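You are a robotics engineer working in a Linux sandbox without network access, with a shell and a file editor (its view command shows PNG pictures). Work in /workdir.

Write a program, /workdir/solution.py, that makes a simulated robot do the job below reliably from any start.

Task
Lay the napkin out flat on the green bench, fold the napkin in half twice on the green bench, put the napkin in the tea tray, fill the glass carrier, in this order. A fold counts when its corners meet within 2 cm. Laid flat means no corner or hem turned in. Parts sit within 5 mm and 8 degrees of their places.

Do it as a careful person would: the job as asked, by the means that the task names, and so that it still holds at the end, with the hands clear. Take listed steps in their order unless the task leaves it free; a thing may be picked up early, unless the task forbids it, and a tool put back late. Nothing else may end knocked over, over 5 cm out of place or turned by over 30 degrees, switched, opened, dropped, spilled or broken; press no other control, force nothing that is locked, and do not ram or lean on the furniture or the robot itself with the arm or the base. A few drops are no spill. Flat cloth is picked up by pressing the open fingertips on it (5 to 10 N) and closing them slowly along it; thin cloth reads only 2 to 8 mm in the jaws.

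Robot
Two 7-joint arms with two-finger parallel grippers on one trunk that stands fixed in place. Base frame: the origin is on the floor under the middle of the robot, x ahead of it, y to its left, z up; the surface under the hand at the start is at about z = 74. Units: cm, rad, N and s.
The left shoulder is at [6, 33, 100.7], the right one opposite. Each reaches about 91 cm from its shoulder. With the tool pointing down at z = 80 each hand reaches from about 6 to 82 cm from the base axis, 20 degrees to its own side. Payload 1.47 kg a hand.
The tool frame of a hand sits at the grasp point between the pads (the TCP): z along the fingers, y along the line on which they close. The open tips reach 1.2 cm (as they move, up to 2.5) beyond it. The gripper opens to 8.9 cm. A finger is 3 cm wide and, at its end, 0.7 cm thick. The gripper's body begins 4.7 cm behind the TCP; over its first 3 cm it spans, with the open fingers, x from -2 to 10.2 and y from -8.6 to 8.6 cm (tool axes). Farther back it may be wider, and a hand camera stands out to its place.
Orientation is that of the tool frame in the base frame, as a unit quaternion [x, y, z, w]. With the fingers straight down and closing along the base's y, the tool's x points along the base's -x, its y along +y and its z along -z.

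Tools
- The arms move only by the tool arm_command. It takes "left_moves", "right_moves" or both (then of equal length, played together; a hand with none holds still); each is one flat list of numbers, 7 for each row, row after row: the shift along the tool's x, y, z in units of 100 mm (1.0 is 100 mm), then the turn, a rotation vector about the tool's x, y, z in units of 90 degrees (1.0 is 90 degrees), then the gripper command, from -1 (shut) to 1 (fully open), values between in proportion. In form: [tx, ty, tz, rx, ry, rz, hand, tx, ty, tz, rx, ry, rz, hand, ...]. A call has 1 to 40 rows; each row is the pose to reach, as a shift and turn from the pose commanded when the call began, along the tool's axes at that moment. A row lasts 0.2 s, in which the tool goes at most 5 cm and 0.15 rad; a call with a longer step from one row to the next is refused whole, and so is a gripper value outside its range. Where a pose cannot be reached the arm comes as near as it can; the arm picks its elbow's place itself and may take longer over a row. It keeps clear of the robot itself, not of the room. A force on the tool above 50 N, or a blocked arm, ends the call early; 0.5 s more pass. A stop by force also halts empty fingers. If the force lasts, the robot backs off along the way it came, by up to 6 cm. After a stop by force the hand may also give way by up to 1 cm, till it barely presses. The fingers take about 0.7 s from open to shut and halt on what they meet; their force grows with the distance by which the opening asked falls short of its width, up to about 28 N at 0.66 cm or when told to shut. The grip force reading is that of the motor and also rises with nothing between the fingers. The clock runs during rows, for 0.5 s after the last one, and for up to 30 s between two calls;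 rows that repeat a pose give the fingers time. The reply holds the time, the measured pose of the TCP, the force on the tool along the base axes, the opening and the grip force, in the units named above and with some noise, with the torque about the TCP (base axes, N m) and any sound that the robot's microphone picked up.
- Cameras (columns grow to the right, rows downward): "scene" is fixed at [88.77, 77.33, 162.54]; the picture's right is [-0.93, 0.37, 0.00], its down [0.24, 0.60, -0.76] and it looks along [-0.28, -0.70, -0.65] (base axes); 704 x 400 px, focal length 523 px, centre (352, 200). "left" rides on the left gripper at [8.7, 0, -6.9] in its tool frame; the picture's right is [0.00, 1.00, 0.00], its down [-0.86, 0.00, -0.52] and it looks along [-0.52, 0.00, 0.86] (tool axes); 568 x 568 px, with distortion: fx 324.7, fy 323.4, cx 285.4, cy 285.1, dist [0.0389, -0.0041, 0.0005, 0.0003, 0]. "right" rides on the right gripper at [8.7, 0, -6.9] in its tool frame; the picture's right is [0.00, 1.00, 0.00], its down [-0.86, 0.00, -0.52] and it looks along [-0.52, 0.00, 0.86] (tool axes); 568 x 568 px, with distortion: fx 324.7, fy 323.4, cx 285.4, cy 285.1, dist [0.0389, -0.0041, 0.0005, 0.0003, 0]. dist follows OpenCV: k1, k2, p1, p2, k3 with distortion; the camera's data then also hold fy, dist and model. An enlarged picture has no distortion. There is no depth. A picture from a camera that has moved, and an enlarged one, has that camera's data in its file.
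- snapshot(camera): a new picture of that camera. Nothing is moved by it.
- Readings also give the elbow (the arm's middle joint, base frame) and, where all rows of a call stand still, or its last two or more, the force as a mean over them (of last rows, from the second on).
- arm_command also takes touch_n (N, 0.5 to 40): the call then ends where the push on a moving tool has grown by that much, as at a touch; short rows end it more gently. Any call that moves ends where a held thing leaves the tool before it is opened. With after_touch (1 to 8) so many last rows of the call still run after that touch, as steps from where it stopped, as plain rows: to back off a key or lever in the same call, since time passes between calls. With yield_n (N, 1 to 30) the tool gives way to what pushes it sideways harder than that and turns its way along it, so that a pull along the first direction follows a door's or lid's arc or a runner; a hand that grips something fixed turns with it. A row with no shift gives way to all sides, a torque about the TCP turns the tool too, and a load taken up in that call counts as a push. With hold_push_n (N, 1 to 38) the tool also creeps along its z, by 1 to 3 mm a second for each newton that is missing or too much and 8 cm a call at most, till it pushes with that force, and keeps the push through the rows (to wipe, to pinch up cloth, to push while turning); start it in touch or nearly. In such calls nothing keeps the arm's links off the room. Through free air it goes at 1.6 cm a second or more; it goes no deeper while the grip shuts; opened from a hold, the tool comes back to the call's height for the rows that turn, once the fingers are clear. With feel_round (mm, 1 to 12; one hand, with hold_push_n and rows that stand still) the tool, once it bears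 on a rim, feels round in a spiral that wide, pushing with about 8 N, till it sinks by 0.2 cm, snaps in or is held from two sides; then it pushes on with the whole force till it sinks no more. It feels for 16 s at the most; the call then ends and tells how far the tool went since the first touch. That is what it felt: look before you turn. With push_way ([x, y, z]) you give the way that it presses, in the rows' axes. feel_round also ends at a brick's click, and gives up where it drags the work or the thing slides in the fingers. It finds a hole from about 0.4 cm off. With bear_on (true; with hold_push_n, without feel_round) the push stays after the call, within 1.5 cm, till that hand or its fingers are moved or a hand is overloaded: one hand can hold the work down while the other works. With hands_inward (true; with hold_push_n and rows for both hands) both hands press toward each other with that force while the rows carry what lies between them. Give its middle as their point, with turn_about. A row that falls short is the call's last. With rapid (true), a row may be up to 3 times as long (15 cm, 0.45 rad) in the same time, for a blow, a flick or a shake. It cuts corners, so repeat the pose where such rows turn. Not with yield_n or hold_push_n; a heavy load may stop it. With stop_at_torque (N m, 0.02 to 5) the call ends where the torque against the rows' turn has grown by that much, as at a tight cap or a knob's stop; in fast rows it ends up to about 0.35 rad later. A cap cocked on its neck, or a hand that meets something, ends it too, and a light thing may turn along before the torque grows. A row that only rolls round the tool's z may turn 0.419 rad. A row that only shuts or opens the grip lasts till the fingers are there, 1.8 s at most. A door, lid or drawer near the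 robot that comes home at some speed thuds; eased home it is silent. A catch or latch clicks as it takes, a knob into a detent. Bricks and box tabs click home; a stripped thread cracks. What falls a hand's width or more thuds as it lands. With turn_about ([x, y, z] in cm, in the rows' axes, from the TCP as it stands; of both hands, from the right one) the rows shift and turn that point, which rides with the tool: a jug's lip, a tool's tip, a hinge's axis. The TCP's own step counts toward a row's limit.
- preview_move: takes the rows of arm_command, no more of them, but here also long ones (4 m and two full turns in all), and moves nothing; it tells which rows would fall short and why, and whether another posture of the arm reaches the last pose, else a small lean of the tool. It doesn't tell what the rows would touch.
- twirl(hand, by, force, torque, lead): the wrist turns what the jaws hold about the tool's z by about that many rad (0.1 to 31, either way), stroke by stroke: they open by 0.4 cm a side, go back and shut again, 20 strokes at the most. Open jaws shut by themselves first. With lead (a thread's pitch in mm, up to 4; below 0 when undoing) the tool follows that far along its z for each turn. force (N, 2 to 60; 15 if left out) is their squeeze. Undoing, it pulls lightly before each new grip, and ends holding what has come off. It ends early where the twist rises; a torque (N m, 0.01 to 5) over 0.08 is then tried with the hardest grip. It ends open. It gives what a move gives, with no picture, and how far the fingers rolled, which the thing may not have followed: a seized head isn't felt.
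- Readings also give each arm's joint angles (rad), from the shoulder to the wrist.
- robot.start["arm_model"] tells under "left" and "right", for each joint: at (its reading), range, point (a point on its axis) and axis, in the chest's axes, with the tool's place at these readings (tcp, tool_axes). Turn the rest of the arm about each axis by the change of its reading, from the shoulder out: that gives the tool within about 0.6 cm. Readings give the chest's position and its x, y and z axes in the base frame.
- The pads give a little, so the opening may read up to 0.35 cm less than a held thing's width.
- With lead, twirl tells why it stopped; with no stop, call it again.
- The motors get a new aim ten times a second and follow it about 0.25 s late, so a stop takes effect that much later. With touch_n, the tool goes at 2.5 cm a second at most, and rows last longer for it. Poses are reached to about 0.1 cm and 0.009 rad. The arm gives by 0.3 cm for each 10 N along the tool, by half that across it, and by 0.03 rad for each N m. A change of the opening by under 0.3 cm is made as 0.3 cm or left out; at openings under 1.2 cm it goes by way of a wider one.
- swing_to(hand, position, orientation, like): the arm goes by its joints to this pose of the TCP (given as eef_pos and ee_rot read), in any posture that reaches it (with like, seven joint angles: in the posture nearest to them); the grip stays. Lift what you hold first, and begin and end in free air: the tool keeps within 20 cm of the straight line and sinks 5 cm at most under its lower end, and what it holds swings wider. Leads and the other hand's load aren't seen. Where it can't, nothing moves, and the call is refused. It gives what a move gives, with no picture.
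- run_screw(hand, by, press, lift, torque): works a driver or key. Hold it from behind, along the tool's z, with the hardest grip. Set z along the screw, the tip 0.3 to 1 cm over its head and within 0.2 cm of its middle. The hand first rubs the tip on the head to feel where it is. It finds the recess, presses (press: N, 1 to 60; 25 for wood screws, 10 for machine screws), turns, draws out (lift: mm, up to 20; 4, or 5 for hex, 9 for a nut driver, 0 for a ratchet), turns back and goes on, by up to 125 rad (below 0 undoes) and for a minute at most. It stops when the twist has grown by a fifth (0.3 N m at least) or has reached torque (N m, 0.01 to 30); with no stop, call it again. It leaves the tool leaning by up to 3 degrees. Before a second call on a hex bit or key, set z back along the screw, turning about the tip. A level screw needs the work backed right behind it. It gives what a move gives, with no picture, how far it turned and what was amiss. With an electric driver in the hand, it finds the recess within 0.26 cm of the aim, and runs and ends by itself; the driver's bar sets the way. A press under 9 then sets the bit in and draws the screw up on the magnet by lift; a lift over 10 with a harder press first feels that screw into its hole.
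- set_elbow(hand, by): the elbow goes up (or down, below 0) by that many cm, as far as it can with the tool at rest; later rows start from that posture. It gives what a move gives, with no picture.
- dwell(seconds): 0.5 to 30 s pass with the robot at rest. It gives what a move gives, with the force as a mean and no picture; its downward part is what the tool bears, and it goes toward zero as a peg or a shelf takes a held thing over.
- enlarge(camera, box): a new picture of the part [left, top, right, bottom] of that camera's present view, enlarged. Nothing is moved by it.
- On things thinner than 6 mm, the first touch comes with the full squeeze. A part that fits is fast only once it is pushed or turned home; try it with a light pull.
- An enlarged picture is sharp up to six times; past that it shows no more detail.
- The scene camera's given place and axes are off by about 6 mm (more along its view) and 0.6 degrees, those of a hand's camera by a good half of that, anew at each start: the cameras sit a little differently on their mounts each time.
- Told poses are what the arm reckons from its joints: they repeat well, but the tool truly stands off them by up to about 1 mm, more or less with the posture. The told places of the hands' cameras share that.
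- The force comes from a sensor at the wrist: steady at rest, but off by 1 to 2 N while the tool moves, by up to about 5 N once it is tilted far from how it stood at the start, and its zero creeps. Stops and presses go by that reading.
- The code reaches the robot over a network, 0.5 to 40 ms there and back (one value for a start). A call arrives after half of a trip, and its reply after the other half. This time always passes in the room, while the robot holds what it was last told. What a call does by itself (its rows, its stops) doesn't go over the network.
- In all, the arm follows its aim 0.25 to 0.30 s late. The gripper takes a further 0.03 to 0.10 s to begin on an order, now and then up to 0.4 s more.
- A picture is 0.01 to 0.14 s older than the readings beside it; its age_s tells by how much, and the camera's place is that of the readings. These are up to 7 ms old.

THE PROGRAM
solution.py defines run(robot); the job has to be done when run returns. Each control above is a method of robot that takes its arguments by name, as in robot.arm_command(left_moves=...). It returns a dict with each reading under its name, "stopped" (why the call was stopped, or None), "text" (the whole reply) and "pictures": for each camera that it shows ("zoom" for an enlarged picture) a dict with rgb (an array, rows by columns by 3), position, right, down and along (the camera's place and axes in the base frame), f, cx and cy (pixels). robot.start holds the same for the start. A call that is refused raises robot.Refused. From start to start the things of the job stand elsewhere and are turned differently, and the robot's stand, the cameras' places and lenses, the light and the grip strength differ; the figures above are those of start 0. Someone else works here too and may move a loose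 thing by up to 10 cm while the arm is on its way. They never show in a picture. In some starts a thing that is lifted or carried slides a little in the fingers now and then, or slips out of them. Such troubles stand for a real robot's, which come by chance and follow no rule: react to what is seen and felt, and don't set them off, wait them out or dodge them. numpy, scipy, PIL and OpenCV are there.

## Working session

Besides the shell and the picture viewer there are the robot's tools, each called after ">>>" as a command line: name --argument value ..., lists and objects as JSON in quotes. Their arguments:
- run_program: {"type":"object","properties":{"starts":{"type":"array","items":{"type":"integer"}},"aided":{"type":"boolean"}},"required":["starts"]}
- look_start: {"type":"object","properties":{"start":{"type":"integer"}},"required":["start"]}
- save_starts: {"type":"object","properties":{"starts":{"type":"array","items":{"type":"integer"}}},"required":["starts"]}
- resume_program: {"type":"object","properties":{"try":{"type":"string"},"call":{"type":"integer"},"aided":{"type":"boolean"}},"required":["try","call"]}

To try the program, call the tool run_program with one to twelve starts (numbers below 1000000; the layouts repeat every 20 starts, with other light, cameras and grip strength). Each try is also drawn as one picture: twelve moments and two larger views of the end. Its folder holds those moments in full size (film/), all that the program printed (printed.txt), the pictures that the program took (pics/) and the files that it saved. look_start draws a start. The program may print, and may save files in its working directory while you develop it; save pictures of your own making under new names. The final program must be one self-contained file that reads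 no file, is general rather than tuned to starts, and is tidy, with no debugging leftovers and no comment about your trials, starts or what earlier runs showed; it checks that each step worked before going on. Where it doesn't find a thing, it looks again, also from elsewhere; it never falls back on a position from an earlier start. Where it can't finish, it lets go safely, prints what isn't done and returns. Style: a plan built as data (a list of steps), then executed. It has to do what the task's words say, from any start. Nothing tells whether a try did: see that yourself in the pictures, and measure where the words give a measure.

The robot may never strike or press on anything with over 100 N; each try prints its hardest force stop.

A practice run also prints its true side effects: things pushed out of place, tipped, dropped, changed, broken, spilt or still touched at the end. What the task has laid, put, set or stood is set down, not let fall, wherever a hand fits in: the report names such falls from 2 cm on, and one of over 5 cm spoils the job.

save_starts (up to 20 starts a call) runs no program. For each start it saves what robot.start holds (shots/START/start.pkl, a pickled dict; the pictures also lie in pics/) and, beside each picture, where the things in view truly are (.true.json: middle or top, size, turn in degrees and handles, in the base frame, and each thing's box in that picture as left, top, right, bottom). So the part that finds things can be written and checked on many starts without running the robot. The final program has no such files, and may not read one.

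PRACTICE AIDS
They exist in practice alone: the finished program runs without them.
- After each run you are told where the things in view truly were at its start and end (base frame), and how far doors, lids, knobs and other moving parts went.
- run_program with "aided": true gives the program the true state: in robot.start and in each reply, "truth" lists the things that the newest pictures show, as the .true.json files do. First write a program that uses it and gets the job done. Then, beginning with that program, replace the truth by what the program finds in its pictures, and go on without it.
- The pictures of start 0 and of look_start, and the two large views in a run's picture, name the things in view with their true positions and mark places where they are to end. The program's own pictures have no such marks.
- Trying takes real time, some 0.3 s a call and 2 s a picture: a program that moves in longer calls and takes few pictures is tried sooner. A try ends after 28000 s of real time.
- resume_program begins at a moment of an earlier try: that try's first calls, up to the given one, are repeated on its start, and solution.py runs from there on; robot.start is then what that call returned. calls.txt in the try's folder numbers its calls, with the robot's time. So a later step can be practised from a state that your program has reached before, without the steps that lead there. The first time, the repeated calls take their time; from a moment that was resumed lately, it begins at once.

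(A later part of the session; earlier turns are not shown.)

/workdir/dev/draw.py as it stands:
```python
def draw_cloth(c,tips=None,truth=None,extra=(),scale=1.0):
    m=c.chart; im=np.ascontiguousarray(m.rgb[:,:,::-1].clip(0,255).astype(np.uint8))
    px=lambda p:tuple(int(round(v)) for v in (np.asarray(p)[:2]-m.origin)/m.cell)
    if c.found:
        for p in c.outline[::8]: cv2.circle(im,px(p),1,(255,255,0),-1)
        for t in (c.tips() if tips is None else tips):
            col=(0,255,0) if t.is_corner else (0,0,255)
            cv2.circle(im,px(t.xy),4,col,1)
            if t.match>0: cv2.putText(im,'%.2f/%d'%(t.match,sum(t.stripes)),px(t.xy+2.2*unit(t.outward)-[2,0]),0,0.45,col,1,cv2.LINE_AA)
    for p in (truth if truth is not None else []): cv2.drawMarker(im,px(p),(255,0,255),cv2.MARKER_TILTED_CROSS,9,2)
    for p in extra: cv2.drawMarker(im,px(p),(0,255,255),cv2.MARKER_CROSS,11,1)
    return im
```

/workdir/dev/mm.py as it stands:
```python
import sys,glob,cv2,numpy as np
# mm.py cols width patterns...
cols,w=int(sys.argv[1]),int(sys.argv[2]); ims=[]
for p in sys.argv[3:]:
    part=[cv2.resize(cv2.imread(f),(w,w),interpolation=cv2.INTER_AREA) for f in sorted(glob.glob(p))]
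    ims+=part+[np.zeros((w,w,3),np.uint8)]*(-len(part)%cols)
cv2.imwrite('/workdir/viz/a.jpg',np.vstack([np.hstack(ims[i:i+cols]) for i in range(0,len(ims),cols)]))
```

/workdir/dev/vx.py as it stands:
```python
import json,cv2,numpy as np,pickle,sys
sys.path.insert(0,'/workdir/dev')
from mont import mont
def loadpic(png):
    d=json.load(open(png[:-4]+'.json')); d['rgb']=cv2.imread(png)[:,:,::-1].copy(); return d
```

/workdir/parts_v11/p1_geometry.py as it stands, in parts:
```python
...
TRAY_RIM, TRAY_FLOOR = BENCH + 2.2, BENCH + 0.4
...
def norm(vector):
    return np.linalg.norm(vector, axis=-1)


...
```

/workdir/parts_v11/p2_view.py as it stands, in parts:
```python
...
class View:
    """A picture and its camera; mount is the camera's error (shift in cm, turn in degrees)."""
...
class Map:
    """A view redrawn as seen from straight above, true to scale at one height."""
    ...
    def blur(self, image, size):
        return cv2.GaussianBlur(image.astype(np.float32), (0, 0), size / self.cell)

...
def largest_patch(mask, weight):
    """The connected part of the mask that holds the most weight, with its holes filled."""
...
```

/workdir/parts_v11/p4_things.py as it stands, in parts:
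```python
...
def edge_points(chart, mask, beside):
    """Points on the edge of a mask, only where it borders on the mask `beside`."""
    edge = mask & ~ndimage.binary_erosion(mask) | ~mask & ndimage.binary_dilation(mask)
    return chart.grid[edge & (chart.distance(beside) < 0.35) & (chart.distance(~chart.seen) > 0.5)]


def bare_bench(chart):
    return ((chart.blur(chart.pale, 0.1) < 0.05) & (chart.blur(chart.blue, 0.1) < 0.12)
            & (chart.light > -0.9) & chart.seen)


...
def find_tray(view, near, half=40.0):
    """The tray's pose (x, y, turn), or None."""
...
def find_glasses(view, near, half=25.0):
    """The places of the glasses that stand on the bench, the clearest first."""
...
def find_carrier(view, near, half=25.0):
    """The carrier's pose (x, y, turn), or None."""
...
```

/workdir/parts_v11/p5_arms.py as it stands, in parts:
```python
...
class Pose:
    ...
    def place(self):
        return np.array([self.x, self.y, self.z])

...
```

View /workdir/viz/a.jpg

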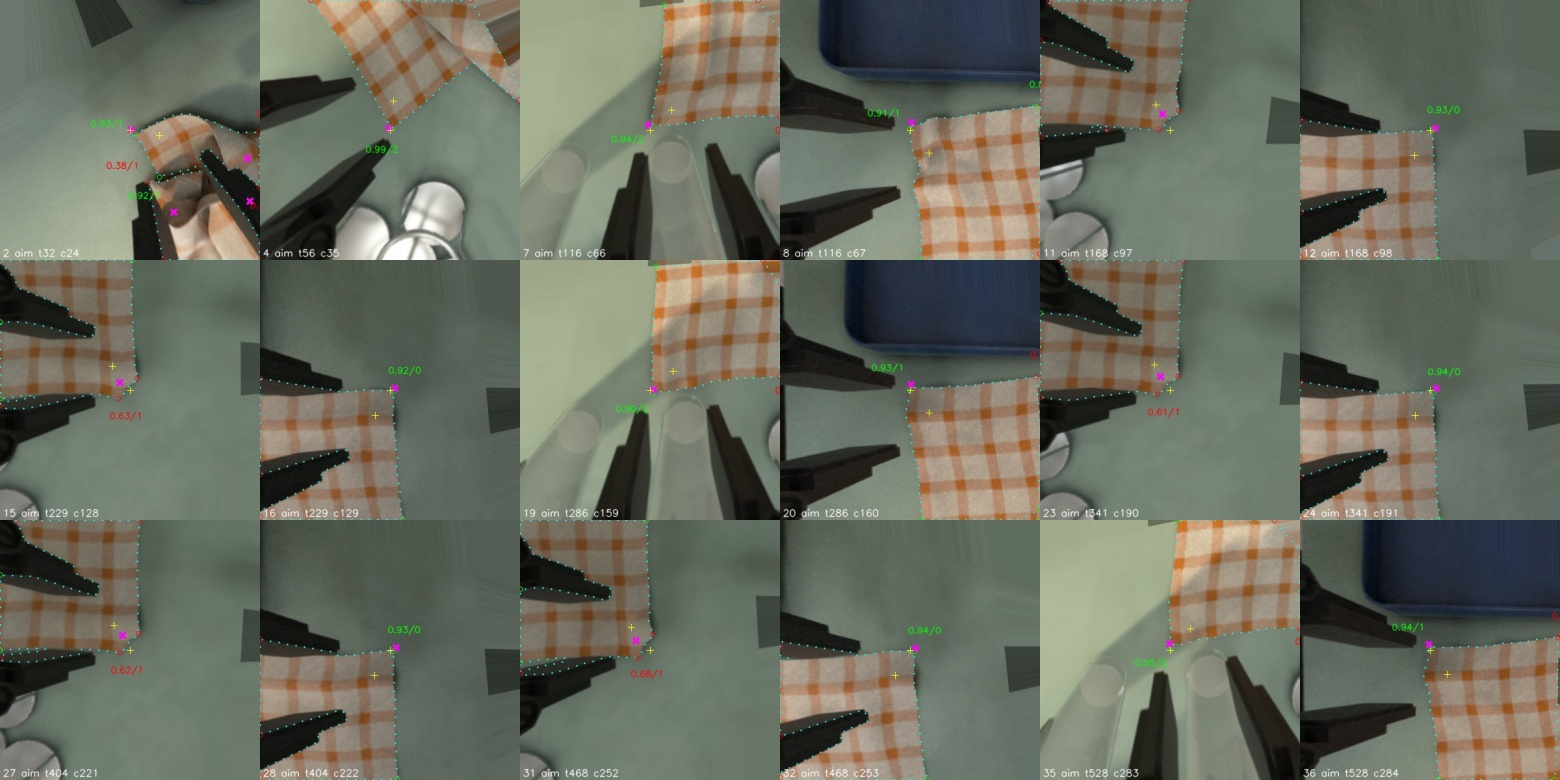

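```bash
cd /workdir; ls runs/053_start88/pics | head -80 | tr '\n' ' '; python3 - <<'E'
import cv2,numpy as np
ims=[]
for n in (11,15,23,27,31):
    im=cv2.imread('/workdir/runs/053_start88/d%02d_aim.jpg'%n); h=im.shape[0]//2
    ims.append(cv2.resize(im[h-75:h+35,h-75:h+35],None,fx=3,fy=3,interpolation=cv2.INTER_CUBIC))
cv2.imwrite('/workdir/viz/a.jpg',np.hstack(ims))
E
grep -E "seen area|laid" runs/053_start88/log.txt | cut -c1-200 | head -20
```

```text
000_left.json 000_left.png 000_right.json 000_right.png 000_scene.json 000_scene.png 002_left.json 002_left.png 004_left.json 004_left.png 008_left.json 008_left.png 011_right.json 011_right.png 013_right.json 013_right.png 018_right.json 018_right.png 021_left.json 021_left.png 023_right.json 023_right.png 028_right.json 028_right.png 040_left.json 040_left.png 043_left.json 043_left.png 062_right.json 062_right.png 079_right.json 079_right.png 082_left.json 082_left.png 083_right.json 083_right.png 100_right.json 100_right.png 117_right.json 117_right.png 119_left.json 119_left.png 120_right.json 120_right.png 137_right.json 137_right.png 153_right.json 153_right.png 156_left.json 156_left.png 157_right.json 157_right.png 172_right.json 172_right.png 188_right.json 188_right.png 190_left.json 190_left.png 191_right.json 191_right.png 207_right.json 207_right.png 222_right.json 222_right.png 225_left.json 225_left.png 226_right.json 226_right.png 241_right.json 241_right.png 256_right.json 256_right.png 259_left.json 259_left.png 260_right.json 260_right.png 275_right.json 275_right.png 290_right.json 290_right.png 25 seen area 196 whole True call 20 truth [[43.4, -18.6, 74.1], [32.5, -25.2, 74.6], [36.4, -17.6, 75.2], [43.2, -22.6, 78.9]] 0.17 81.2
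48 seen area 640 whole False call 33 truth [[49.8, -6.1, 74.1], [34.2, -32.0, 76.6], [63.2, -34.0, 74.1], [68.4, -6.8, 74.2]] 0.56 79.0
71 laid [[33.7, -10.1], [36.5, -33.4]] call 41 truth [[31.4, -10.2, 74.3], [35.3, -35.4, 74.1], [65.2, -37.5, 74.1], [61.0, -8.5, 74.1]] 0.86 76.1
84 seen area 1065 whole True call 50 truth [[31.1, -4.2, 74.1], [31.5, -35.1, 74.1], [64.4, -37.3, 74.1], [61.0, -8.3, 74.1]] 0.96 75.6
107 seen area 1071 whole True call 64 truth [[34.3, -1.4, 74.1], [33.9, -33.5, 74.1], [66.8, -36.4, 74.1], [64.2, -6.7, 74.1]] 0.97 75.1
129 laid [[35.9, -4.3], [33.5, -30.6]] call 73 truth [[36.2, -2.8, 74.2], [32.4, -32.0, 74.1], [64.6, -35.6, 74.1], [62.7, -3.6, 74.1]] 0.92 76.4
139 seen area 1083 whole True call 81 truth [[31.8, -2.8, 74.5], [31.8, -35.6, 74.1], [64.9, -35.3, 74.1], [62.4, -3.5, 74.1]] 0.97 75.2
164 seen area 1105 whole True call 95 truth [[32.0, -2.1, 74.1], [32.1, -35.4, 74.1], [65.8, -35.5, 74.1], [64.1, -3.2, 74.1]] 1.0 74.6
182 laid [[63.9, -7.3], [63.9, -31.2]] call 104 truth [[34.1, -1.1, 74.1], [32.6, -34.5, 74.1], [65.5, -32.6, 74.2], [64.9, -7.2, 74.1]] 0.93 76.0
192 seen area 1095 whole True call 112 truth [[34.1, -1.1, 74.1], [32.2, -34.3, 74.1], [65.9, -36.0, 74.1], [65.3, -3.7, 74.1]] 0.98 74.7
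215 seen area 1109 whole True call 126 truth [[34.7, -0.5, 74.1], [31.8, -33.5, 74.1], [65.6, -36.4, 74.1], [66.6, -4.0, 74.1]] 1.0 74.5
243 laid [[63.9, -7.5], [63.8, -31.2]] call 135 truth [[33.8, -1.3, 74.1], [32.8, -35.0, 74.1], [65.6, -32.3, 74.1], [64.8, -7.4, 74.1]] 0.93 76.2
255 seen area 1103 whole True call 143 truth [[33.2, -1.4, 74.1], [32.8, -34.9, 74.1], [66.4, -35.6, 74.1], [64.7, -3.8, 74.1]] 0.99 74.7
279 seen area 1113 whole True call 157 truth [[33.4, -1.0, 74.1], [31.8, -34.6, 74.1], [65.5, -36.6, 74.1], [65.4, -4.3, 74.0]] 0.99 74.5
300 laid [[36.3, -3.5], [33.4, -30.7]] call 166 truth [[36.4, -2.0, 74.4], [31.9, -32.0, 74.1], [64.4, -37.9, 74.1], [64.5, -5.5, 74.1]] 0.94 76.1
310 seen area 1095 whole True call 174 truth [[32.4, -2.6, 74.1], [31.9, -36.2, 74.1], [64.8, -37.4, 74.1], [64.1, -5.3, 74.1]] 0.98 75.0
334 seen area 1118 whole True call 188 truth [[33.4, -1.9, 74.1], [32.5, -35.8, 74.1], [66.2, -37.3, 74.1], [65.2, -4.8, 74.1]] 1.0 75.1
354 laid [[63.9, -7.4], [63.9, -31.2]] call 197 truth [[33.3, -1.1, 74.1], [33.1, -34.9, 74.1], [65.8, -32.3, 74.1], [64.7, -7.5, 74.1]] 0.93 76.1
366 seen area 1103 whole True call 205 truth [[32.4, -1.1, 74.1], [33.2, -34.8, 74.1], [66.5, -35.3, 74.1], [64.6, -3.7, 74.1]] 0.98 74.8
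392 seen area 1119 whole True call 219 truth [[32.5, -0.9, 74.1], [32.0, -34.9, 74.1], [65.6, -36.3, 74.1], [64.8, -3.8, 74.0]] 1.0 74.6
```

View /workdir/viz/a.jpg

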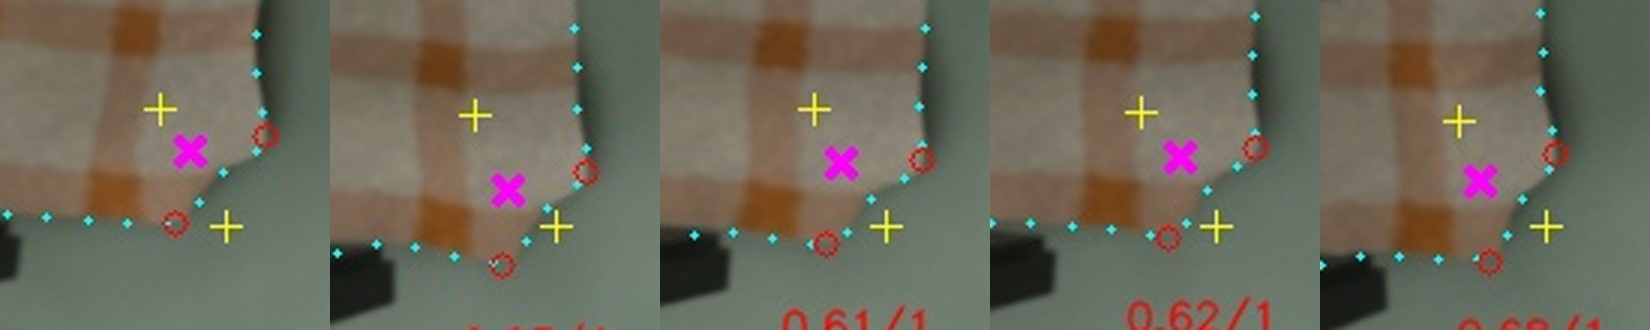

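```bash
cd /workdir; cat > dev/k2.py <<'E'
import sys,re,glob,numpy as np
def C(l): return np.array(eval(re.search(r'\[\[.*?\]\]',l).group(0)))
rows=[]
for pat in sys.argv[1:]:
  for f in sorted(glob.glob('/workdir/runs/'+pat+'/log.txt')):
    pend=None; last=None; prevdef=None
    for l in open(f):
        w=l.split()
        if len(w)<3: continue
        if w[1]=='holds':
            kind=w[4]; way=w[3].split('.')[0]; H=[np.array(eval(m)) for m in re.findall(r': \((\[[^\]]*\])',l)]
            held=[int(np.linalg.norm(last[:,:2]-h,axis=1).argmin()) for h in H] if last is not None else []
        if w[1]=='taut': run=w[4]; taut=w[2]
        if w[1]=='hung' and w[2]=='call': hung=C(l)
        if w[1]=='laid' and kind=='hem' and len(held)==2 and (held[0]-held[1])%2==1: pend=(way,held,run,taut,C(l.split('truth')[1]),hung,prevdef)
        if w[1]=='seen' and '[[' in l:
            last=C(l); a=float(l.split(']] ')[1].split()[0])
            s=np.linalg.norm(last-np.roll(last,-1,0),axis=1); short=np.array([min(34-s[k],34-s[k-1]) for k in range(4)])
            prevdef=(a,short)
            if pend and a>0.85:
                way,held,run,taut,L,hung,pd=pend; tr=[k for k in range(4) if k not in held]
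                print(f.split('/')[-2].ljust(13),'way',way.rjust(4),'run',run,'held',held,'area %.2f'%a,'before %.2f'%pd[0],'| trail',' '.join('%d:%4.1f(%4.1f) x%.0f'%(k,short[k],pd[1][k] if pd[0]>0.85 else -9,L[k,0]) for k in tr),'| held',' '.join('%d:%4.1f(%4.1f)'%(k,short[k],pd[1][k] if pd[0]>0.85 else -9) for k in held))
            pend=None
E
python3 dev/k2.py '05[0-3]*' '04[5-9]*' | sort -k3,3n -s | cut -c1-170
```

```text
053_start84   way   -6 run 31 held [3, 2] area 0.98 before 0.95 | trail 0: 0.7( 0.8) x36 1: 0.7( 1.3) x30 | held 3: 0.9( 0.3) 2: 0.9( 0.3)
053_start84   way   -6 run 33 held [1, 0] area 0.92 before 0.52 | trail 2: 1.2(-9.0) x36 3: 1.4(-9.0) x32 | held 1: 1.2(-9.0) 0: 1.4(-9.0)
053_start86   way    0 run 35 held [0, 3] area 0.92 before 0.91 | trail 1: 0.7( 1.3) x33 2: 0.7( 1.6) x35 | held 0: 1.6( 1.3) 3: 3.7( 2.1)
053_start87   way    0 run 34 held [2, 1] area 0.98 before 0.77 | trail 0: 0.9(-9.0) x33 3: 1.0(-9.0) x33 | held 2: 1.0(-9.0) 1: 0.9(-9.0)
053_start87   way    0 run 34 held [2, 1] area 0.97 before 0.99 | trail 0: 0.8( 0.7) x34 3: 0.4( 0.3) x33 | held 2: 0.4( 0.3) 1: 3.9( 0.7)
053_start87   way    0 run 34 held [1, 0] area 0.95 before 0.98 | trail 2: 0.8( 0.3) x36 3: 0.8( 0.3) x35 | held 1: 4.4( 3.8) 0: 2.0( 0.4)
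053_start87   way    0 run 34 held [1, 0] area 0.96 before 0.97 | trail 2: 1.2( 1.4) x36 3: 1.2( 0.8) x35 | held 1: 3.1( 3.7) 0: 1.9( 0.8)
053_start87   way    0 run 34 held [1, 0] area 0.95 before 0.98 | trail 2: 2.3( 0.7) x40 3: 0.7( 0.7) x33 | held 1: 4.1( 2.6) 0: 0.7( 0.9)
053_start87   way    0 run 34 held [1, 0] area 0.96 before 0.96 | trail 2: 1.9( 2.1) x39 3: 1.0( 0.8) x34 | held 1: 4.1( 4.3) 0: 1.0( 0.8)
053_start87   way    0 run 34 held [1, 0] area 0.96 before 0.97 | trail 2: 0.7( 0.7) x35 3: 0.7( 0.7) x35 | held 1: 4.2( 4.5) 0: 1.5( 0.9)
053_start87   way    0 run 34 held [1, 0] area 0.96 before 0.96 | trail 2: 1.3( 1.4) x39 3: 1.0( 1.0) x34 | held 1: 4.0( 3.2) 0: 1.0( 1.0)
053_start88   way    0 run 33 held [3, 2] area 0.98 before 1.00 | trail 0: 0.7( 0.7) x34 1: 0.3( 0.3) x33 | held 3: 1.7( 1.7) 2: 0.3( 0.3)
053_start88   way    0 run 33 held [3, 2] area 0.99 before 1.00 | trail 0: 0.5( 0.9) x34 1: 0.4( 0.1) x33 | held 3: 2.2( 1.6) 2: 0.4( 0.1)
053_start88   way    0 run 33 held [3, 2] area 0.98 before 1.00 | trail 0: 0.3( 0.1) x33 1: 0.3( 0.1) x33 | held 3: 1.7( 1.5) 2: 0.7( 0.3)
053_start88   way    0 run 33 held [3, 2] area 0.98 before 1.00 | trail 0: 0.2(-0.0) x35 1: 0.2(-0.0) x33 | held 3: 2.5( 1.5) 2: 0.2( 0.4)
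053_start88   way    0 run 33 held [3, 2] area 1.00 before 1.00 | trail 0: 0.2( 0.7) x34 1: 0.2( 0.2) x33 | held 3: 1.9( 1.8) 2: 0.4( 0.2)
053_start94   way    0 run 35 held [2, 1] area 0.96 before 0.87 | trail 0: 0.5( 1.9) x35 3: 0.5( 2.1) x34 | held 2: 1.5( 1.0) 1: 1.0( 1.0)
053_start94   way    0 run 36 held [2, 1] area 0.98 before 0.99 | trail 0: 0.5( 0.3) x35 3: 0.5( 0.5) x35 | held 2: 0.5( 1.1) 1: 0.6( 0.3)
053_start95   way    0 run 38 held [1, 0] area 0.92 before 0.81 | trail 2: 1.6(-9.0) x39 3: 1.6(-9.0) x38 | held 1: 3.6(-9.0) 0: 2.6(-9.0)
053_start97   way    0 run 35 held [2, 1] area 0.97 before 0.44 | trail 0: 0.1(-9.0) x34 3: 0.1(-9.0) x33 | held 2: 0.8(-9.0) 1: 0.9(-9.0)
053_start97   way    0 run 32 held [3, 2] area 0.95 before 0.50 | trail 0: 0.6(-9.0) x33 1: 0.6(-9.0) x34 | held 3: 0.6(-9.0) 2: 1.3(-9.0)
053_start97   way    0 run 35 held [3, 2] area 0.96 before 0.93 | trail 0: 0.5( 0.2) x33 1: 0.5( 0.2) x34 | held 3: 0.8( 1.0) 2: 1.3( 1.8)
053_start99   way    0 run 35 held [1, 0] area 0.89 before 0.89 | trail 2: 1.0( 1.0) x34 3: 1.0( 1.0) x34 | held 1: 2.4( 1.1) 0: 1.4( 1.1)
053_start100  way    2 run 34 held [2, 1] area 0.99 before 0.46 | trail 0: 0.2(-9.0) x34 3: 0.1(-9.0) x32 | held 2: 0.1(-9.0) 1: 0.6(-9.0)
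053_start100  way    2 run 35 held [2, 3] area 0.88 before 0.72 | trail 0: 0.5(-9.0) x35 1: 0.5(-9.0) x35 | held 2: 2.8(-9.0) 3: 2.7(-9.0)
053_start100  way    2 run 34 held [2, 3] area 0.96 before 0.94 | trail 0: 0.4( 0.4) x35 1: 0.4( 0.4) x34 | held 2: 2.2( 1.6) 3: 2.1( 1.5)
053_start82   way    4 run 35 held [2, 1] area 0.93 before 0.60 | trail 0: 1.5(-9.0) x36 3: 1.7(-9.0) x33 | held 2: 0.8(-9.0) 1: 0.8(-9.0)
053_start81   way    6 run 35 held [2, 1] area 0.97 before 0.50 | trail 0: 0.0(-9.0) x37 3: 0.0(-9.0) x31 | held 2: 0.7(-9.0) 1: 1.4(-9.0)
053_start81   way    6 run 34 held [3, 2] area 0.98 before 0.56 | trail 0: 0.9(-9.0) x32 1: 0.8(-9.0) x34 | held 3: 0.9(-9.0) 2: 0.8(-9.0)
053_start86   way  180 run 40 held [1, 2] area 0.91 before 0.79 | trail 0: 1.2(-9.0) x63 3: 2.5(-9.0) x60 | held 1: 1.2(-9.0) 2: 1.5(-9.0)
053_start86   way  180 run 40 held [1, 2] area 0.94 before 0.92 | trail 0: 2.2( 0.7) x65 3: 2.3( 2.2) x61 | held 1: 0.5( 0.7) 2: 0.5( 1.6)
053_start86   way  180 run 40 held [1, 2] area 0.93 before 0.93 | trail 0: 2.0( 1.1) x64 3: 2.3( 2.0) x61 | held 1: 1.4( 1.1) 2: 1.4( 1.3)
053_start86   way  180 run 40 held [1, 2] area 0.97 before 0.98 | trail 0: 1.3( 0.5) x64 3: 2.5( 2.0) x63 | held 1: 1.3( 0.5) 2: 1.5( 0.9)
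053_start86   way  180 run 40 held [1, 2] area 0.97 before 1.00 | trail 0: 1.8( 0.3) x63 3: 1.2( 1.7) x64 | held 1: 0.6( 0.3) 2: 0.6( 0.5)
053_start87   way  180 run 40 held [2, 3] area 0.97 before 0.97 | trail 0: 2.0( 2.1) x64 1: 2.5( 3.6) x63 | held 2: 1.3( 0.6) 3: 1.3( 0.6)
053_start88   way  180 run 40 held [0, 1] area 0.96 before 0.56 | trail 2: 1.0(-9.0) x65 3: 3.8(-9.0) x61 | held 0: 3.1(-9.0) 1: 1.0(-9.0)
053_start88   way  180 run 40 held [0, 1] area 0.97 before 0.97 | trail 2: 0.9( 1.0) x65 3: 2.1( 3.6) x63 | held 0: 1.2( 1.9) 1: 0.9( 1.0)
053_start88   way  180 run 40 held [0, 1] area 0.98 before 0.99 | trail 2: 1.1( 0.2) x64 3: 1.9( 1.7) x64 | held 0: 0.4( 0.4) 1: 0.4( 0.2)
053_start88   way  180 run 40 held [0, 1] area 0.97 before 1.00 | trail 2: 1.4( 0.3) x64 3: 1.7( 1.5) x64 | held 0: 1.0( 0.2) 1: 1.0( 0.2)
053_start94   way  180 run 40 held [3, 0] area 0.87 before 0.41 | trail 1: 1.0(-9.0) x65 2: 1.0(-9.0) x57 | held 3: 2.1(-9.0) 0: 1.9(-9.0)
053_start95   way  180 run 40 held [0, 1] area 0.98 before 0.46 | trail 2: 0.9(-9.0) x69 3: 0.9(-9.0) x68 | held 0: 1.3(-9.0) 1: 1.1(-9.0)
053_start99   way  180 run 40 held [0, 1] area 0.99 before 0.53 | trail 2: 0.4(-9.0) x66 3: 0.4(-9.0) x64 | held 0: 0.2(-9.0) 1: 0.2(-9.0)
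053_start99   way  180 run 40 held [2, 3] area 0.87 before 0.84 | trail 0: 2.1(-9.0) x63 1: 1.8(-9.0) x62 | held 2: 1.7(-9.0) 3: 1.7(-9.0)
053_start99   way  180 run 40 held [2, 3] area 0.93 before 0.68 | trail 0: 1.1(-9.0) x65 1: 3.6(-9.0) x62 | held 2: 1.2(-9.0) 3: 1.1(-9.0)
```

```bash
cd /workdir; echo 91; head -12 runs/053_start91/log.txt | cut -c1-250; echo 95; grep -n -m3 -B4 -A2 '!!' runs/053_start95/log.txt | cut -c1-420; grep -m4 'out of reach' -B2 runs/053_start95/moves.txt | cut -c1-400; echo 94; grep -m1 -B6 'forearm' runs/053_start94/log.txt | cut -c1-330; grep -m2 -B2 forearm runs/053_start94/moves.txt | cut -c1-300;  grep stock runs/053_start94/log.txt; echo 99; grep -B8 -A3 'MOVED' runs/053_start99/log.txt | cut -c1-330
```

```text
91
0 scene [51.96 -19.44] [52.27 -48.95] [60.91 8.01]
47 FAIL the tray, the carrier or the glasses were not found
47 scene [51.96 -19.44] [52.27 -48.95] [60.91 8.01]
108 FAIL the tray, the carrier or the glasses were not found
108 scene [51.96 -19.44] [52.27 -48.95] [60.91 8.01]
162 FAIL the tray, the carrier or the glasses were not found
162 scene [51.96 -19.44] [52.27 -48.95] [60.91 8.01]
222 FAIL the tray, the carrier or the glasses were not found
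222 scene [51.96 -19.44] [52.27 -48.95] [60.91 8.01]
270 FAIL the tray, the carrier or the glasses were not found
270 scene [51.96 -19.44] [52.27 -48.95] [60.91 8.01]
328 FAIL the tray, the carrier or the glasses were not found
95
13-78 seen area 471 whole True call 34 truth [[56.4, -5.3, 74.1], [38.6, -26.7, 77.3], [59.1, -12.9, 74.1], [74.9, -11.2, 74.8]] 0.4 79.1
14-78 holds 24.05 0.0 any {left: ([75.23, -11.07], 0.78, (0, 0), [108., 11., -33.], 18), right: ([37.37, -28.93], 0.94, (0, 1), [144., 0., -0.], 234)} {left: 172.53, right: 208.84}
15-83 aim left [-0.5 -0.08] []
16-88 lifted [0.15]
17:95 !! stopped in row 7 (right hand): the force on the tool changed by as much as was asked; the [51.77 7.16 111.62 172.43 -0.11 0.01 0.] [51.72 -35.05 111.57 208.96 0.36 -0.02 0.]
18-95 taut 40.57 run 37 [0.15, 0.24]
19-95 hung call 41 truth [[46.1, -16.3, 87.7], [53.5, -34.6, 108.1], [53.8, -10.5, 92.8], [53.0, 7.0, 107.9]] 0.23 110.7
20-100 laid [[66.9, 0.9], [66.8, -28.8]] call 42 truth [[42.8, -14.4, 74.1], [68.6, -29.3, 74.1], [58.8, -6.5, 74.1], [68.0, 1.8, 74.1]] 0.37 78.9
21-102 ironed [(76.41, [0.3, 0.1, 0.7])]
22-108 seen area 436 whole True call 49 truth [[42.8, -14.4, 74.1], [68.6, -29.3, 74.1], [58.8, -6.5, 74.1], [69.9, 1.8, 74.1]] 0.38 78.9
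23-108 holds 6.88 180.0 hem {left: ([42.44, -14.57], 0.95, (1, 1), [219., -0., -0.], 129), right: ([70.03, -31.31], 0.94, (0, 1), [209., 0., -0.], 299)} {left: 180.0, right: 92.51}
24:111 !! left hand out of reach, approached as far as the arm can: row 7 (row 7: the arm would meet the other arm; short by 2.8 cm and 0.34 rad) [45.07 -15.28 81.98 218.94 0. 0. 3.2]
25:112 !! left hand out of reach, approached as far as the arm can: row 1 (row 1: the arm would meet the other arm; short by 2.9 cm and 0.34 rad) [45.07 -15.28 81.98 218.94 0. 0. 3.2]
26-113 seen area 426 whole True call 53 truth [[42.8, -14.4, 74.1], [68.6, -29.3, 74.1], [58.8, -6.5, 74.1], [69.9, 1.8, 74.1]] 0.38 78.9
27-113 holds 9.80 180.0 hem {left: ([42.41, -14.63], 0.95, (1, 1), [219., -0., -0.], 129), right: ([70.04, -31.31], 0.94, (0, 1), [209., 0., -0.], 299)} {left: 179.99, right: 92.51}
47 106.4 real 404 l [ 67.2   3.5  98.  172.4   7.1  -3.3] w5.08 F[-0.2, -0.2, -0.1] J[26 37  0 64  0 70 18] 
48 108.0 real 411 l [ 51.7  -7.4 110.   89.8   0.1 -16.2] w8.89 F[0.1, 0.0, 0.1] J[ 21  20  20  74   6  76 -51] 
50 110.7 real 423 l [ 46.1 -14.1  96.4 199.6  -0.   -2.6] w3.19 F[0.3, 0.4, 0.0] J[45 28  5 80 -1 70 70]  left hand out of reach, approached as far as the arm can: row 7 (row 7: the arm would meet the other arm; short by 2.8 cm and 0.349 rad)
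51 111.5 real 426 l [ 46.1 -14.1  96.4 199.6  -0.   -2.7] w3.19 F[0.2, 0.0, 0.0] J[45 28  5 80 -1 70 69]  left hand out of reach, approached as far as the arm can: row 1 (row 1: the arm would meet the other arm; short by 2.9 cm and 0.349 rad)
52 113.4 real 433 l [ 56.3  -9.  109.9  89.9  -0.2 -15.8] w8.89 F[0.3, 0.1, -0.1] J[ 23  34  23  54  -1  84 -49] 
54 115.9 real 445 l [ 47.  -14.2  96.8 197.1   0.3  -2.5] w4.0 F[0.4, 0.0, 0.2] J[45 30  6 77 -1 71 67]  left hand out of reach, approached as far as the arm can: row 6 (row 6: the arm would meet the other arm; short by 0.6 cm and 0.07 rad)
55 116.8 real 449 l [ 47.  -14.2  96.8 197.    0.3  -2.5] w3.19 F[0.3, 0.0, 0.0] J[45 30  6 77 -1 71 67]  left hand out of reach, approached as far as the arm can: row 1 (row 1: the arm would meet the other arm; short by 1.8 cm and 0.192 rad)
94
476 aim left [-0.07 -0.15] [0.95]
481 lifted [0.0]
484 seen area 423 whole False call 260 truth [[69.5, -17.6, 74.3], [65.5, -16.4, 74.2], [48.4, -39.1, 74.3], [54.2, -38.9, 74.9]] 0.37 77.3
484 holds 8.76 0.0 hem {left: ([68.31, -25.14], 0.92, (1, 1), [114., 17., -38.], 24), right: ([52.84, -42.13], 0.93, (1, 0), [168., 0., -0.], 258)} {left: 180.0, right: 180.00}
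488 aim left [-0.09 -0.03] [0.97]
489 MOVED glass carrier [53.0, -1.1, 80.7] 0 call 264
491 !! stopped in row 4 (left hand): the arm was blocked (forearm on something outside); the comm [63.68 -24.18 78.11 113.95 18.12 -39.07 0.]
261 488.0 real 1619 l [ 65.  -23.1  82.2 114.4  17.2 -38.2] w3.17 F[-0.4, 1.5, -1.6] J[ 34  61  14  65  23  19 -48] 
263 489.4 real 1626 l [ 65.1 -23.5  78.1 114.   18.1 -39.1] w3.17 F[-0.6, 1.9, -1.8] J[ 34  67  16  61  23  15 -51] 
264 490.6 real 1631 l [ 65.7 -23.9  78.3 113.8  18.7 -39.2] w2.35 F[-0.5, 2.1, -1.8] J[ 34  69  15  59  22  15 -51] stopped in row 4 (left hand): the arm was blocked (forearm on something outside); the commanded pose is now the measured one
--
309 549.9 real 1875 l [ 65.5 -23.3  82.1 114.6  17.  -38.1] w3.19 F[-0.6, 1.9, -1.8] J[ 33  63  15  62  19  20 -46] 
311 551.3 real 1880 l [ 65.8 -23.7  78.8 114.2  18.8 -39.5] w3.19 F[-0.4, 2.0, -1.7] J[ 32  68  18  60  19  15 -49] 
312 552.3 real 1883 l [ 65.8 -24.2  78.6 113.9  18.4 -39.8] w3.19 F[-0.1, 1.9, -1.4] J[ 33  69  18  58  18  16 -48] stopped in row 3 (left hand): the arm was blocked (forearm on something outside); the commanded pose is now the measured one
35 stock {left: [-0.08, -0.25, 0.11, 0.42, -0.21, 0.23], right: [-0.3, 0.08, -0.05, -0.48, -0.26, -0.02]} rms 0.17 [44.14 -59.45 13.9] [52.47 -0.92 -14.83] [[30.06, 5.38], [39.25, 4.38], [29.44, -7.11], [36.98, -5.55]] 19.65
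99
453 lifted [0.83, 0.26]
458 !! stopped in row 3 (right hand): the force on the tool changed by as much as was asked; the [48.22 -13.24 110.11 180.12 11.18 -14.26 0.] [48.81 -49.67 110. 180. -0.34 0. 0.]
458 taut 24.81 run 35 [0.83, 0.26]
458 hung call 268 truth [[50.7, -44.1, 107.3], [48.2, -20.8, 106.1], [47.2, -12.7, 80.6], [47.9, -44.3, 80.5]] 0.16 109.0
462 laid [[64., -20.4], [64.1, -43.2]] call 269 truth [[66.0, -43.2, 74.7], [64.2, -22.4, 74.1], [34.5, -12.2, 74.6], [33.9, -45.3, 74.1]] 0.85 76.0
465 ironed [(76.97, [0.9, -4.4, 3.9]), (76.54, [-0.1, 3.7, 4.7])]
472 seen area 1006 whole True call 277 truth [[66.8, -45.0, 74.3], [64.3, -21.1, 74.1], [34.0, -12.2, 74.4], [34.2, -45.2, 74.1]] 0.89 75.5
472 stroke {left: ([-1.62, -0.24], [90., 0., 7.]), right: ([-2.7, -1.13], [150., -0., 0.])}
472 MOVED chai glass [34.8, -5.7, 78.0] 0 call 278
478 stroked [[1.8, 0.3, 4.6], [1.4, 0., 3.8]]
479 stroke {left: ([2.1, 3.46], [150., 18.19, -10.5]), right: ([-0.22, -2.02], [150., -0., 0.])}
488 stroked [[-1.6, -2.4, 5.5], [0.5, 0.5, 3.3]]
```

```bash
cd /workdir; sed -n '40,47p' runs/053_start95/moves.txt | cut -c1-260; cat dev/load.py; ls runs/053_start91/pics/*.png | head -20 | tr '\n' ' '; cat > dev/s91.py <<'E'
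exec(open('/workdir/dev/load.py').read())
import glob,json
def trace(*a): pass
def pic(f):
    j=json.load(open(f[:-4]+'.json')); j['rgb']=cv2.imread(f)[...,::-1]; return j
for f in sorted(glob.glob('/workdir/runs/053_start91/pics/*.png'))[3:16]:
    v=View(pic(f)); find_carrier.last=None; find_glasses.scores=[]
    print(f[-14:],v.place.round(),'tray',find_tray(v,v.place[:2],35),'car',find_carrier(v,v.place[:2],35),find_carrier.last and find_carrier.last[2:],'gl',np.round(find_glasses(v,v.place[:2],35),1).tolist())
E
python3 dev/s91.py; python3 dev/mm.py 5 330 $(ls runs/053_start91/pics/*.png | head -13 | tail -10)
```

```text
52 113.4 real 433 l [ 56.3  -9.  109.9  89.9  -0.2 -15.8] w8.89 F[0.3, 0.1, -0.1] J[ 23  34  23  54  -1  84 -49] 
54 115.9 real 445 l [ 47.  -14.2  96.8 197.1   0.3  -2.5] w4.0 F[0.4, 0.0, 0.2] J[45 30  6 77 -1 71 67]  left hand out of reach, approached as far as the arm can: row 6 (row 6: the arm would meet the other arm; short by 0.6 cm and 0.07 rad)
55 116.8 real 449 l [ 47.  -14.2  96.8 197.    0.3  -2.5] w3.19 F[0.3, 0.0, 0.0] J[45 30  6 77 -1 71 67]  left hand out of reach, approached as far as the arm can: row 1 (row 1: the arm would meet the other arm; short by 1.8 cm and 0.192 rad)
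56 118.6 real 455 l [ 56.3  -8.  109.9  89.8   0.1 -16.2] w8.89 F[0.0, 0.2, -0.1] J[ 21  32  23  58   1  82 -50] 
58 121.3 real 467 l [ 46.6 -14.2  96.3 200.2  -0.1  -2. ] w3.23 F[0.1, 0.1, 0.1] J[45 30  6 78 -1 71 70]  left hand out of reach, approached as far as the arm can: row 7 (row 7: the arm would meet the other arm; short by 3.1 cm and 0.332 rad)
59 122.1 real 470 l [ 46.6 -14.2  96.3 200.   -0.1  -2. ] w3.23 F[0.0, 0.0, -0.2] J[45 30  6 78 -1 71 70]  left hand out of reach, approached as far as the arm can: row 1 (row 1: the arm would meet the other arm; short by 3.0 cm and 0.332 rad)
60 124.0 real 477 l [ 56.3  -8.4 109.9  90.2   0.1 -16.5] w8.89 F[0.6, 0.4, -0.1] J[ 21  32  24  57   0  82 -50] 
62 126.7 real 489 l [ 46.8 -14.2  96.6 197.8   0.   -2.4] w4.0 F[0.5, 0.1, 0.0] J[44 30  6 77 -2 71 68]  left hand out of reach, approached as far as the arm can: row 6 (row 6: the arm would meet the other arm; short by 0.4 cm and 0.052 rad)
import sys,glob,time; sys.path.insert(0,'/workdir/dev')
from vx import *
for f in sorted(glob.glob('/workdir/parts/p[1-4]*.py'))+['/workdir/dev/draw.py']: exec(compile(open(f).read(),f,'exec'))
np.set_printoptions(precision=2,suppress=True,linewidth=200)
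runs/053_start91/pics/000_left.png runs/053_start91/pics/000_right.png runs/053_start91/pics/000_scene.png runs/053_start91/pics/002_left.png runs/053_start91/pics/004_left.png runs/053_start91/pics/008_left.png runs/053_start91/pics/011_right.png runs/053_start91/pics/014_right.png runs/053_start91/pics/017_right.png runs/053_start91/pics/020_left.png runs/053_start91/pics/024_left.png runs/053_start91/pics/026_left.png runs/053_start91/pics/030_left.png runs/053_start91/pics/033_right.png runs/053_start91/pics/035_right.png runs/053_start91/pics/039_right.png runs/053_start91/pics/043_left.png runs/053_start91/pics/046_left.png runs/053_start91/pics/049_left.png runs/053_start91/pics/052_right.png s/002_left.png [ 45.   8. 110.] tray None car [60.99  7.69 -4.16] (np.float64(0.7615262321144675), np.float64(0.8354651162790697)) gl [[62.7, 10.8], [48.0, 3.9], [36.5, 4.1], [49.0, 11.8], [39.2, 13.1]]
s/004_left.png [61.  8. 98.] tray None car [61.08  8.12 -4.12] (np.float64(0.9181271907861792), np.float64(0.9549479166666667)) gl [[48.3, 4.2], [49.2, 12.2]]
s/008_left.png [ 45.   8. 110.] tray None car [60.58  8.23 -4.16] (np.float64(0.7873438348723519), np.float64(0.8539027982326951)) gl [[36.0, 4.6], [47.6, 4.4], [48.5, 12.3], [38.8, 13.6]]
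/011_right.png [ 52. -49. 116.] tray None car None (np.float64(0.4166666666666667), np.float64(0.44466403162055335)) gl []
/014_right.png [ 52. -34. 104.] tray [ 52.31 -49.24  17.71] car None None gl []
/017_right.png [ 51. -16. 119.] tray None car [61.19  8.15 -4.39] (np.float64(0.8569482288828338), np.float64(0.9112640347700108)) gl [[64.1, 9.4], [57.2, 9.9], [36.2, 4.4], [47.9, 4.2]]
s/020_left.png [ 33.  15. 119.] tray None car None None gl [[48.1, 4.6], [49.0, 12.6], [36.5, 4.8], [39.2, 13.9]]
s/024_left.png [ 33.   0. 119.] tray None car None None gl [[48.0, 4.6], [48.8, 12.6], [39.1, 13.9], [36.4, 4.8]]
s/026_left.png [ 58.  20. 119.] tray None car [61.01  8.3  -4.01] (np.float64(0.9180430040511063), np.float64(0.9643207855973813)) gl [[48.1, 4.5], [49.0, 12.5], [39.3, 13.8]]
s/030_left.png [ 58.   0. 119.] tray None car [60.86  8.23 -4.12] (np.float64(0.9464411557434813), np.float64(0.9603146228101538)) gl [[48.0, 4.3], [39.2, 13.6], [36.5, 4.6], [48.9, 12.3]]
/033_right.png [ 45. -55. 119.] tray None car None (np.float64(0.32798165137614677), np.float64(0.44135802469135804)) gl []
/035_right.png [ 58. -35. 119.] tray None car None None gl []
/039_right.png [ 45. -15. 119.] tray None car [61.26  8.48 -4.66] (np.float64(0.7919755778456171), np.float64(0.8307410795974383)) gl [[48.1, 4.6], [49.1, 12.6], [36.3, 4.8], [39.1, 14.0]]
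```

View /workdir/viz/a.jpg

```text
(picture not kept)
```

```bash
cd /workdir; cat > dev/s91.py <<'E'
exec(open('/workdir/dev/load.py').read())
import glob,json
def trace(*a): pass
def pic(f):
    j=json.load(open(f[:-4]+'.json')); j['rgb']=cv2.imread(f)[...,::-1]; return j
ims=[]
for n in ('011','033','035'):
    v=View(pic('/workdir/runs/053_start91/pics/%s_right.png'%n))
    chart=Map(v,(52,-49),24,TRAY_RIM); mask=(chart.blur(chart.blue-chart.red,0.1)>0.36)&chart.seen; mask=ndimage.binary_opening(mask,iterations=2); mask=largest_patch(mask,mask)
    bb=bare_bench(chart); print(len(edge_points(chart,mask,bb)))
    im=chart.rgb[...,::-1].copy(); im[bb]=im[bb]*0.5+(0,100,0); im[mask]=im[mask]*0.5+(120,0,0); ims.append(im)
    j=240; print(np.c_[chart.blue[j,95:125],chart.red[j,95:125],chart.pale[j,95:125],chart.light[j,95:125]].T)
cv2.imwrite('/workdir/viz/a.jpg',np.hstack(ims))
E
python3 dev/s91.py | head -12; awk '$1>=36 && $1<=47' runs/053_start95/moves.txt | cut -c1-260
```

```text
1841
[[ 0.02  0.01  0.01  0.01  0.01  0.02  0.02  0.01  0.01  0.01  0.01  0.02  0.02  0.03  0.05  0.09  0.17  0.26  0.34  0.41  0.48  0.52  0.53  0.53  0.53  0.52  0.5   0.48  0.45  0.42]
 [ 0.    0.   -0.   -0.   -0.   -0.   -0.01 -0.01 -0.01 -0.01 -0.01 -0.   -0.   -0.01 -0.02 -0.03 -0.05 -0.08 -0.11 -0.15 -0.21 -0.26 -0.26 -0.26 -0.26 -0.25 -0.23 -0.19 -0.13 -0.1 ]
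 [ 0.01  0.01  0.    0.    0.    0.01  0.   -0.   -0.01 -0.01 -0.    0.01  0.01  0.    0.    0.01  0.03  0.04  0.05  0.04  0.03  0.02  0.02  0.02  0.02  0.02  0.03  0.05  0.07  0.08]
 [-0.11 -0.11 -0.12 -0.14 -0.16 -0.18 -0.2  -0.22 -0.25 -0.28 -0.3  -0.32 -0.35 -0.39 -0.42 -0.43 -0.47 -0.55 -0.64 -0.77 -0.94 -1.08 -1.14 -1.14 -1.13 -1.1  -1.04 -0.97 -0.87 -0.79]]
1415
[[ 0.01  0.01  0.01  0.01  0.01  0.01  0.02  0.01  0.01  0.01  0.01  0.01  0.01  0.01  0.01  0.01  0.02  0.04  0.08  0.16  0.24  0.3   0.34  0.36  0.38  0.41  0.43  0.43  0.41  0.38]
 [ 0.    0.   -0.   -0.01 -0.01 -0.01 -0.   -0.   -0.01 -0.01 -0.01 -0.01 -0.01 -0.01 -0.01 -0.02 -0.02 -0.03 -0.04 -0.05 -0.06 -0.05 -0.05 -0.06 -0.07 -0.09 -0.12 -0.12 -0.09 -0.06]
 [ 0.01  0.    0.   -0.   -0.   -0.    0.    0.   -0.   -0.   -0.   -0.   -0.   -0.   -0.01 -0.01 -0.01 -0.    0.    0.02  0.05  0.07  0.09  0.09  0.09  0.08  0.07  0.07  0.09  0.09]
 [-0.13 -0.14 -0.15 -0.17 -0.19 -0.21 -0.24 -0.26 -0.29 -0.31 -0.33 -0.35 -0.38 -0.42 -0.46 -0.5  -0.54 -0.57 -0.6  -0.63 -0.62 -0.61 -0.61 -0.69 -0.8  -0.9  -0.97 -0.95 -0.83 -0.71]]
1568
[[ 0.01  0.01  0.01  0.01  0.01  0.01  0.01  0.01  0.01  0.02  0.02  0.02  0.03  0.05  0.08  0.13  0.19  0.27  0.35  0.44  0.49  0.53  0.54  0.53  0.53  0.53  0.53  0.52  0.51  0.5 ]
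37 84.5 real 296 l [ 71.   -9.3  76.9 107.7  10.4 -33.5] w4.49 F[-0.3, 0.5, 3.5] J[ 41  66 -24  60  67  45 -82] 
38 86.5 real 304 l [ 69.2 -10.2  77.  107.8  10.7 -33.5] w0.15 F[1.5, 0.0, 6.6] J[ 44  62 -23  66  68  42 -83] 
39 87.5 real 308 l [ 68.9 -10.2  78.7 108.   10.5 -33.2] w0.15 F[0.0, -0.1, -0.1] J[ 44  60 -23  68  67  43 -82] 
40 91.3 real 329 l [ 51.8   0.2 111.6 172.4  -0.1   0. ] w0.15 F[0.1, 0.2, -0.1] J[ 74  30 -60  65  26  98  14] r [ 51.7 -28.  111.6 209.    0.4  -0. ] w0.2 F[0.0, 0.2, -0.1] J[ 59  -5 -50  96  -4  87 -20] 
41 94.7 real 347 l [ 51.7   6.4 111.6 172.4  -0.   -0.1] w0.15 F[0.2, -1.3, 0.2] J[ 80  22 -66  77  20  93   9] r [ 51.7 -34.2 111.5 208.9  -0.1   0.1] w0.24 F[0.1, 1.5, 0.2] J[ 54  -6 -53  96  -4  87 -27] stopped in row 7 (right hand): the force on the tool c
42 99.6 real 372 l [ 66.9   0.9  77.2 172.4   0.2  -0. ] w0.15 F[0.6, 0.1, 1.3] J[ 49  65 -40  60  39  67   4] r [ 66.8 -28.8  77.2 209.2   0.3  -0.2] w0.2 F[0.2, -0.1, 0.1] J[ 33  47 -36  91  33  52 -45] 
43 100.4 real 377 l [ 67.    0.9  77.  172.4   0.3  -0. ] w0.15 F[-1.0, 0.8, 7.0] J[ 49  66 -42  59  41  68   3] 
44 102.4 real 385 l [ 67.2   3.4  76.4 172.4   0.2  -0. ] w5.08 F[0.3, 0.1, 0.7] J[ 49  64 -42  64  41  65   0] 
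45 103.6 real 391 l [ 67.2   3.5  81.3 172.3   0.2   0.1] w5.08 F[-0.3, -0.1, 0.1] J[ 49  60 -43  63  39  70   1] 
46 104.6 real 396 l [ 67.2   3.5  93.9 172.4   3.6  -1.7] w5.08 F[0.3, 0.5, -1.2] J[ 50  51 -47  60  36  78   3] 
47 106.4 real 404 l [ 67.2   3.5  98.  172.4   7.1  -3.3] w5.08 F[-0.2, -0.2, -0.1] J[26 37  0 64  0 70 18] [ WARN:0@0.384] global loadsave.cpp:1063 imwrite_ Unsupported depth image for selected encoder is fallbacked to CV_8U.
```

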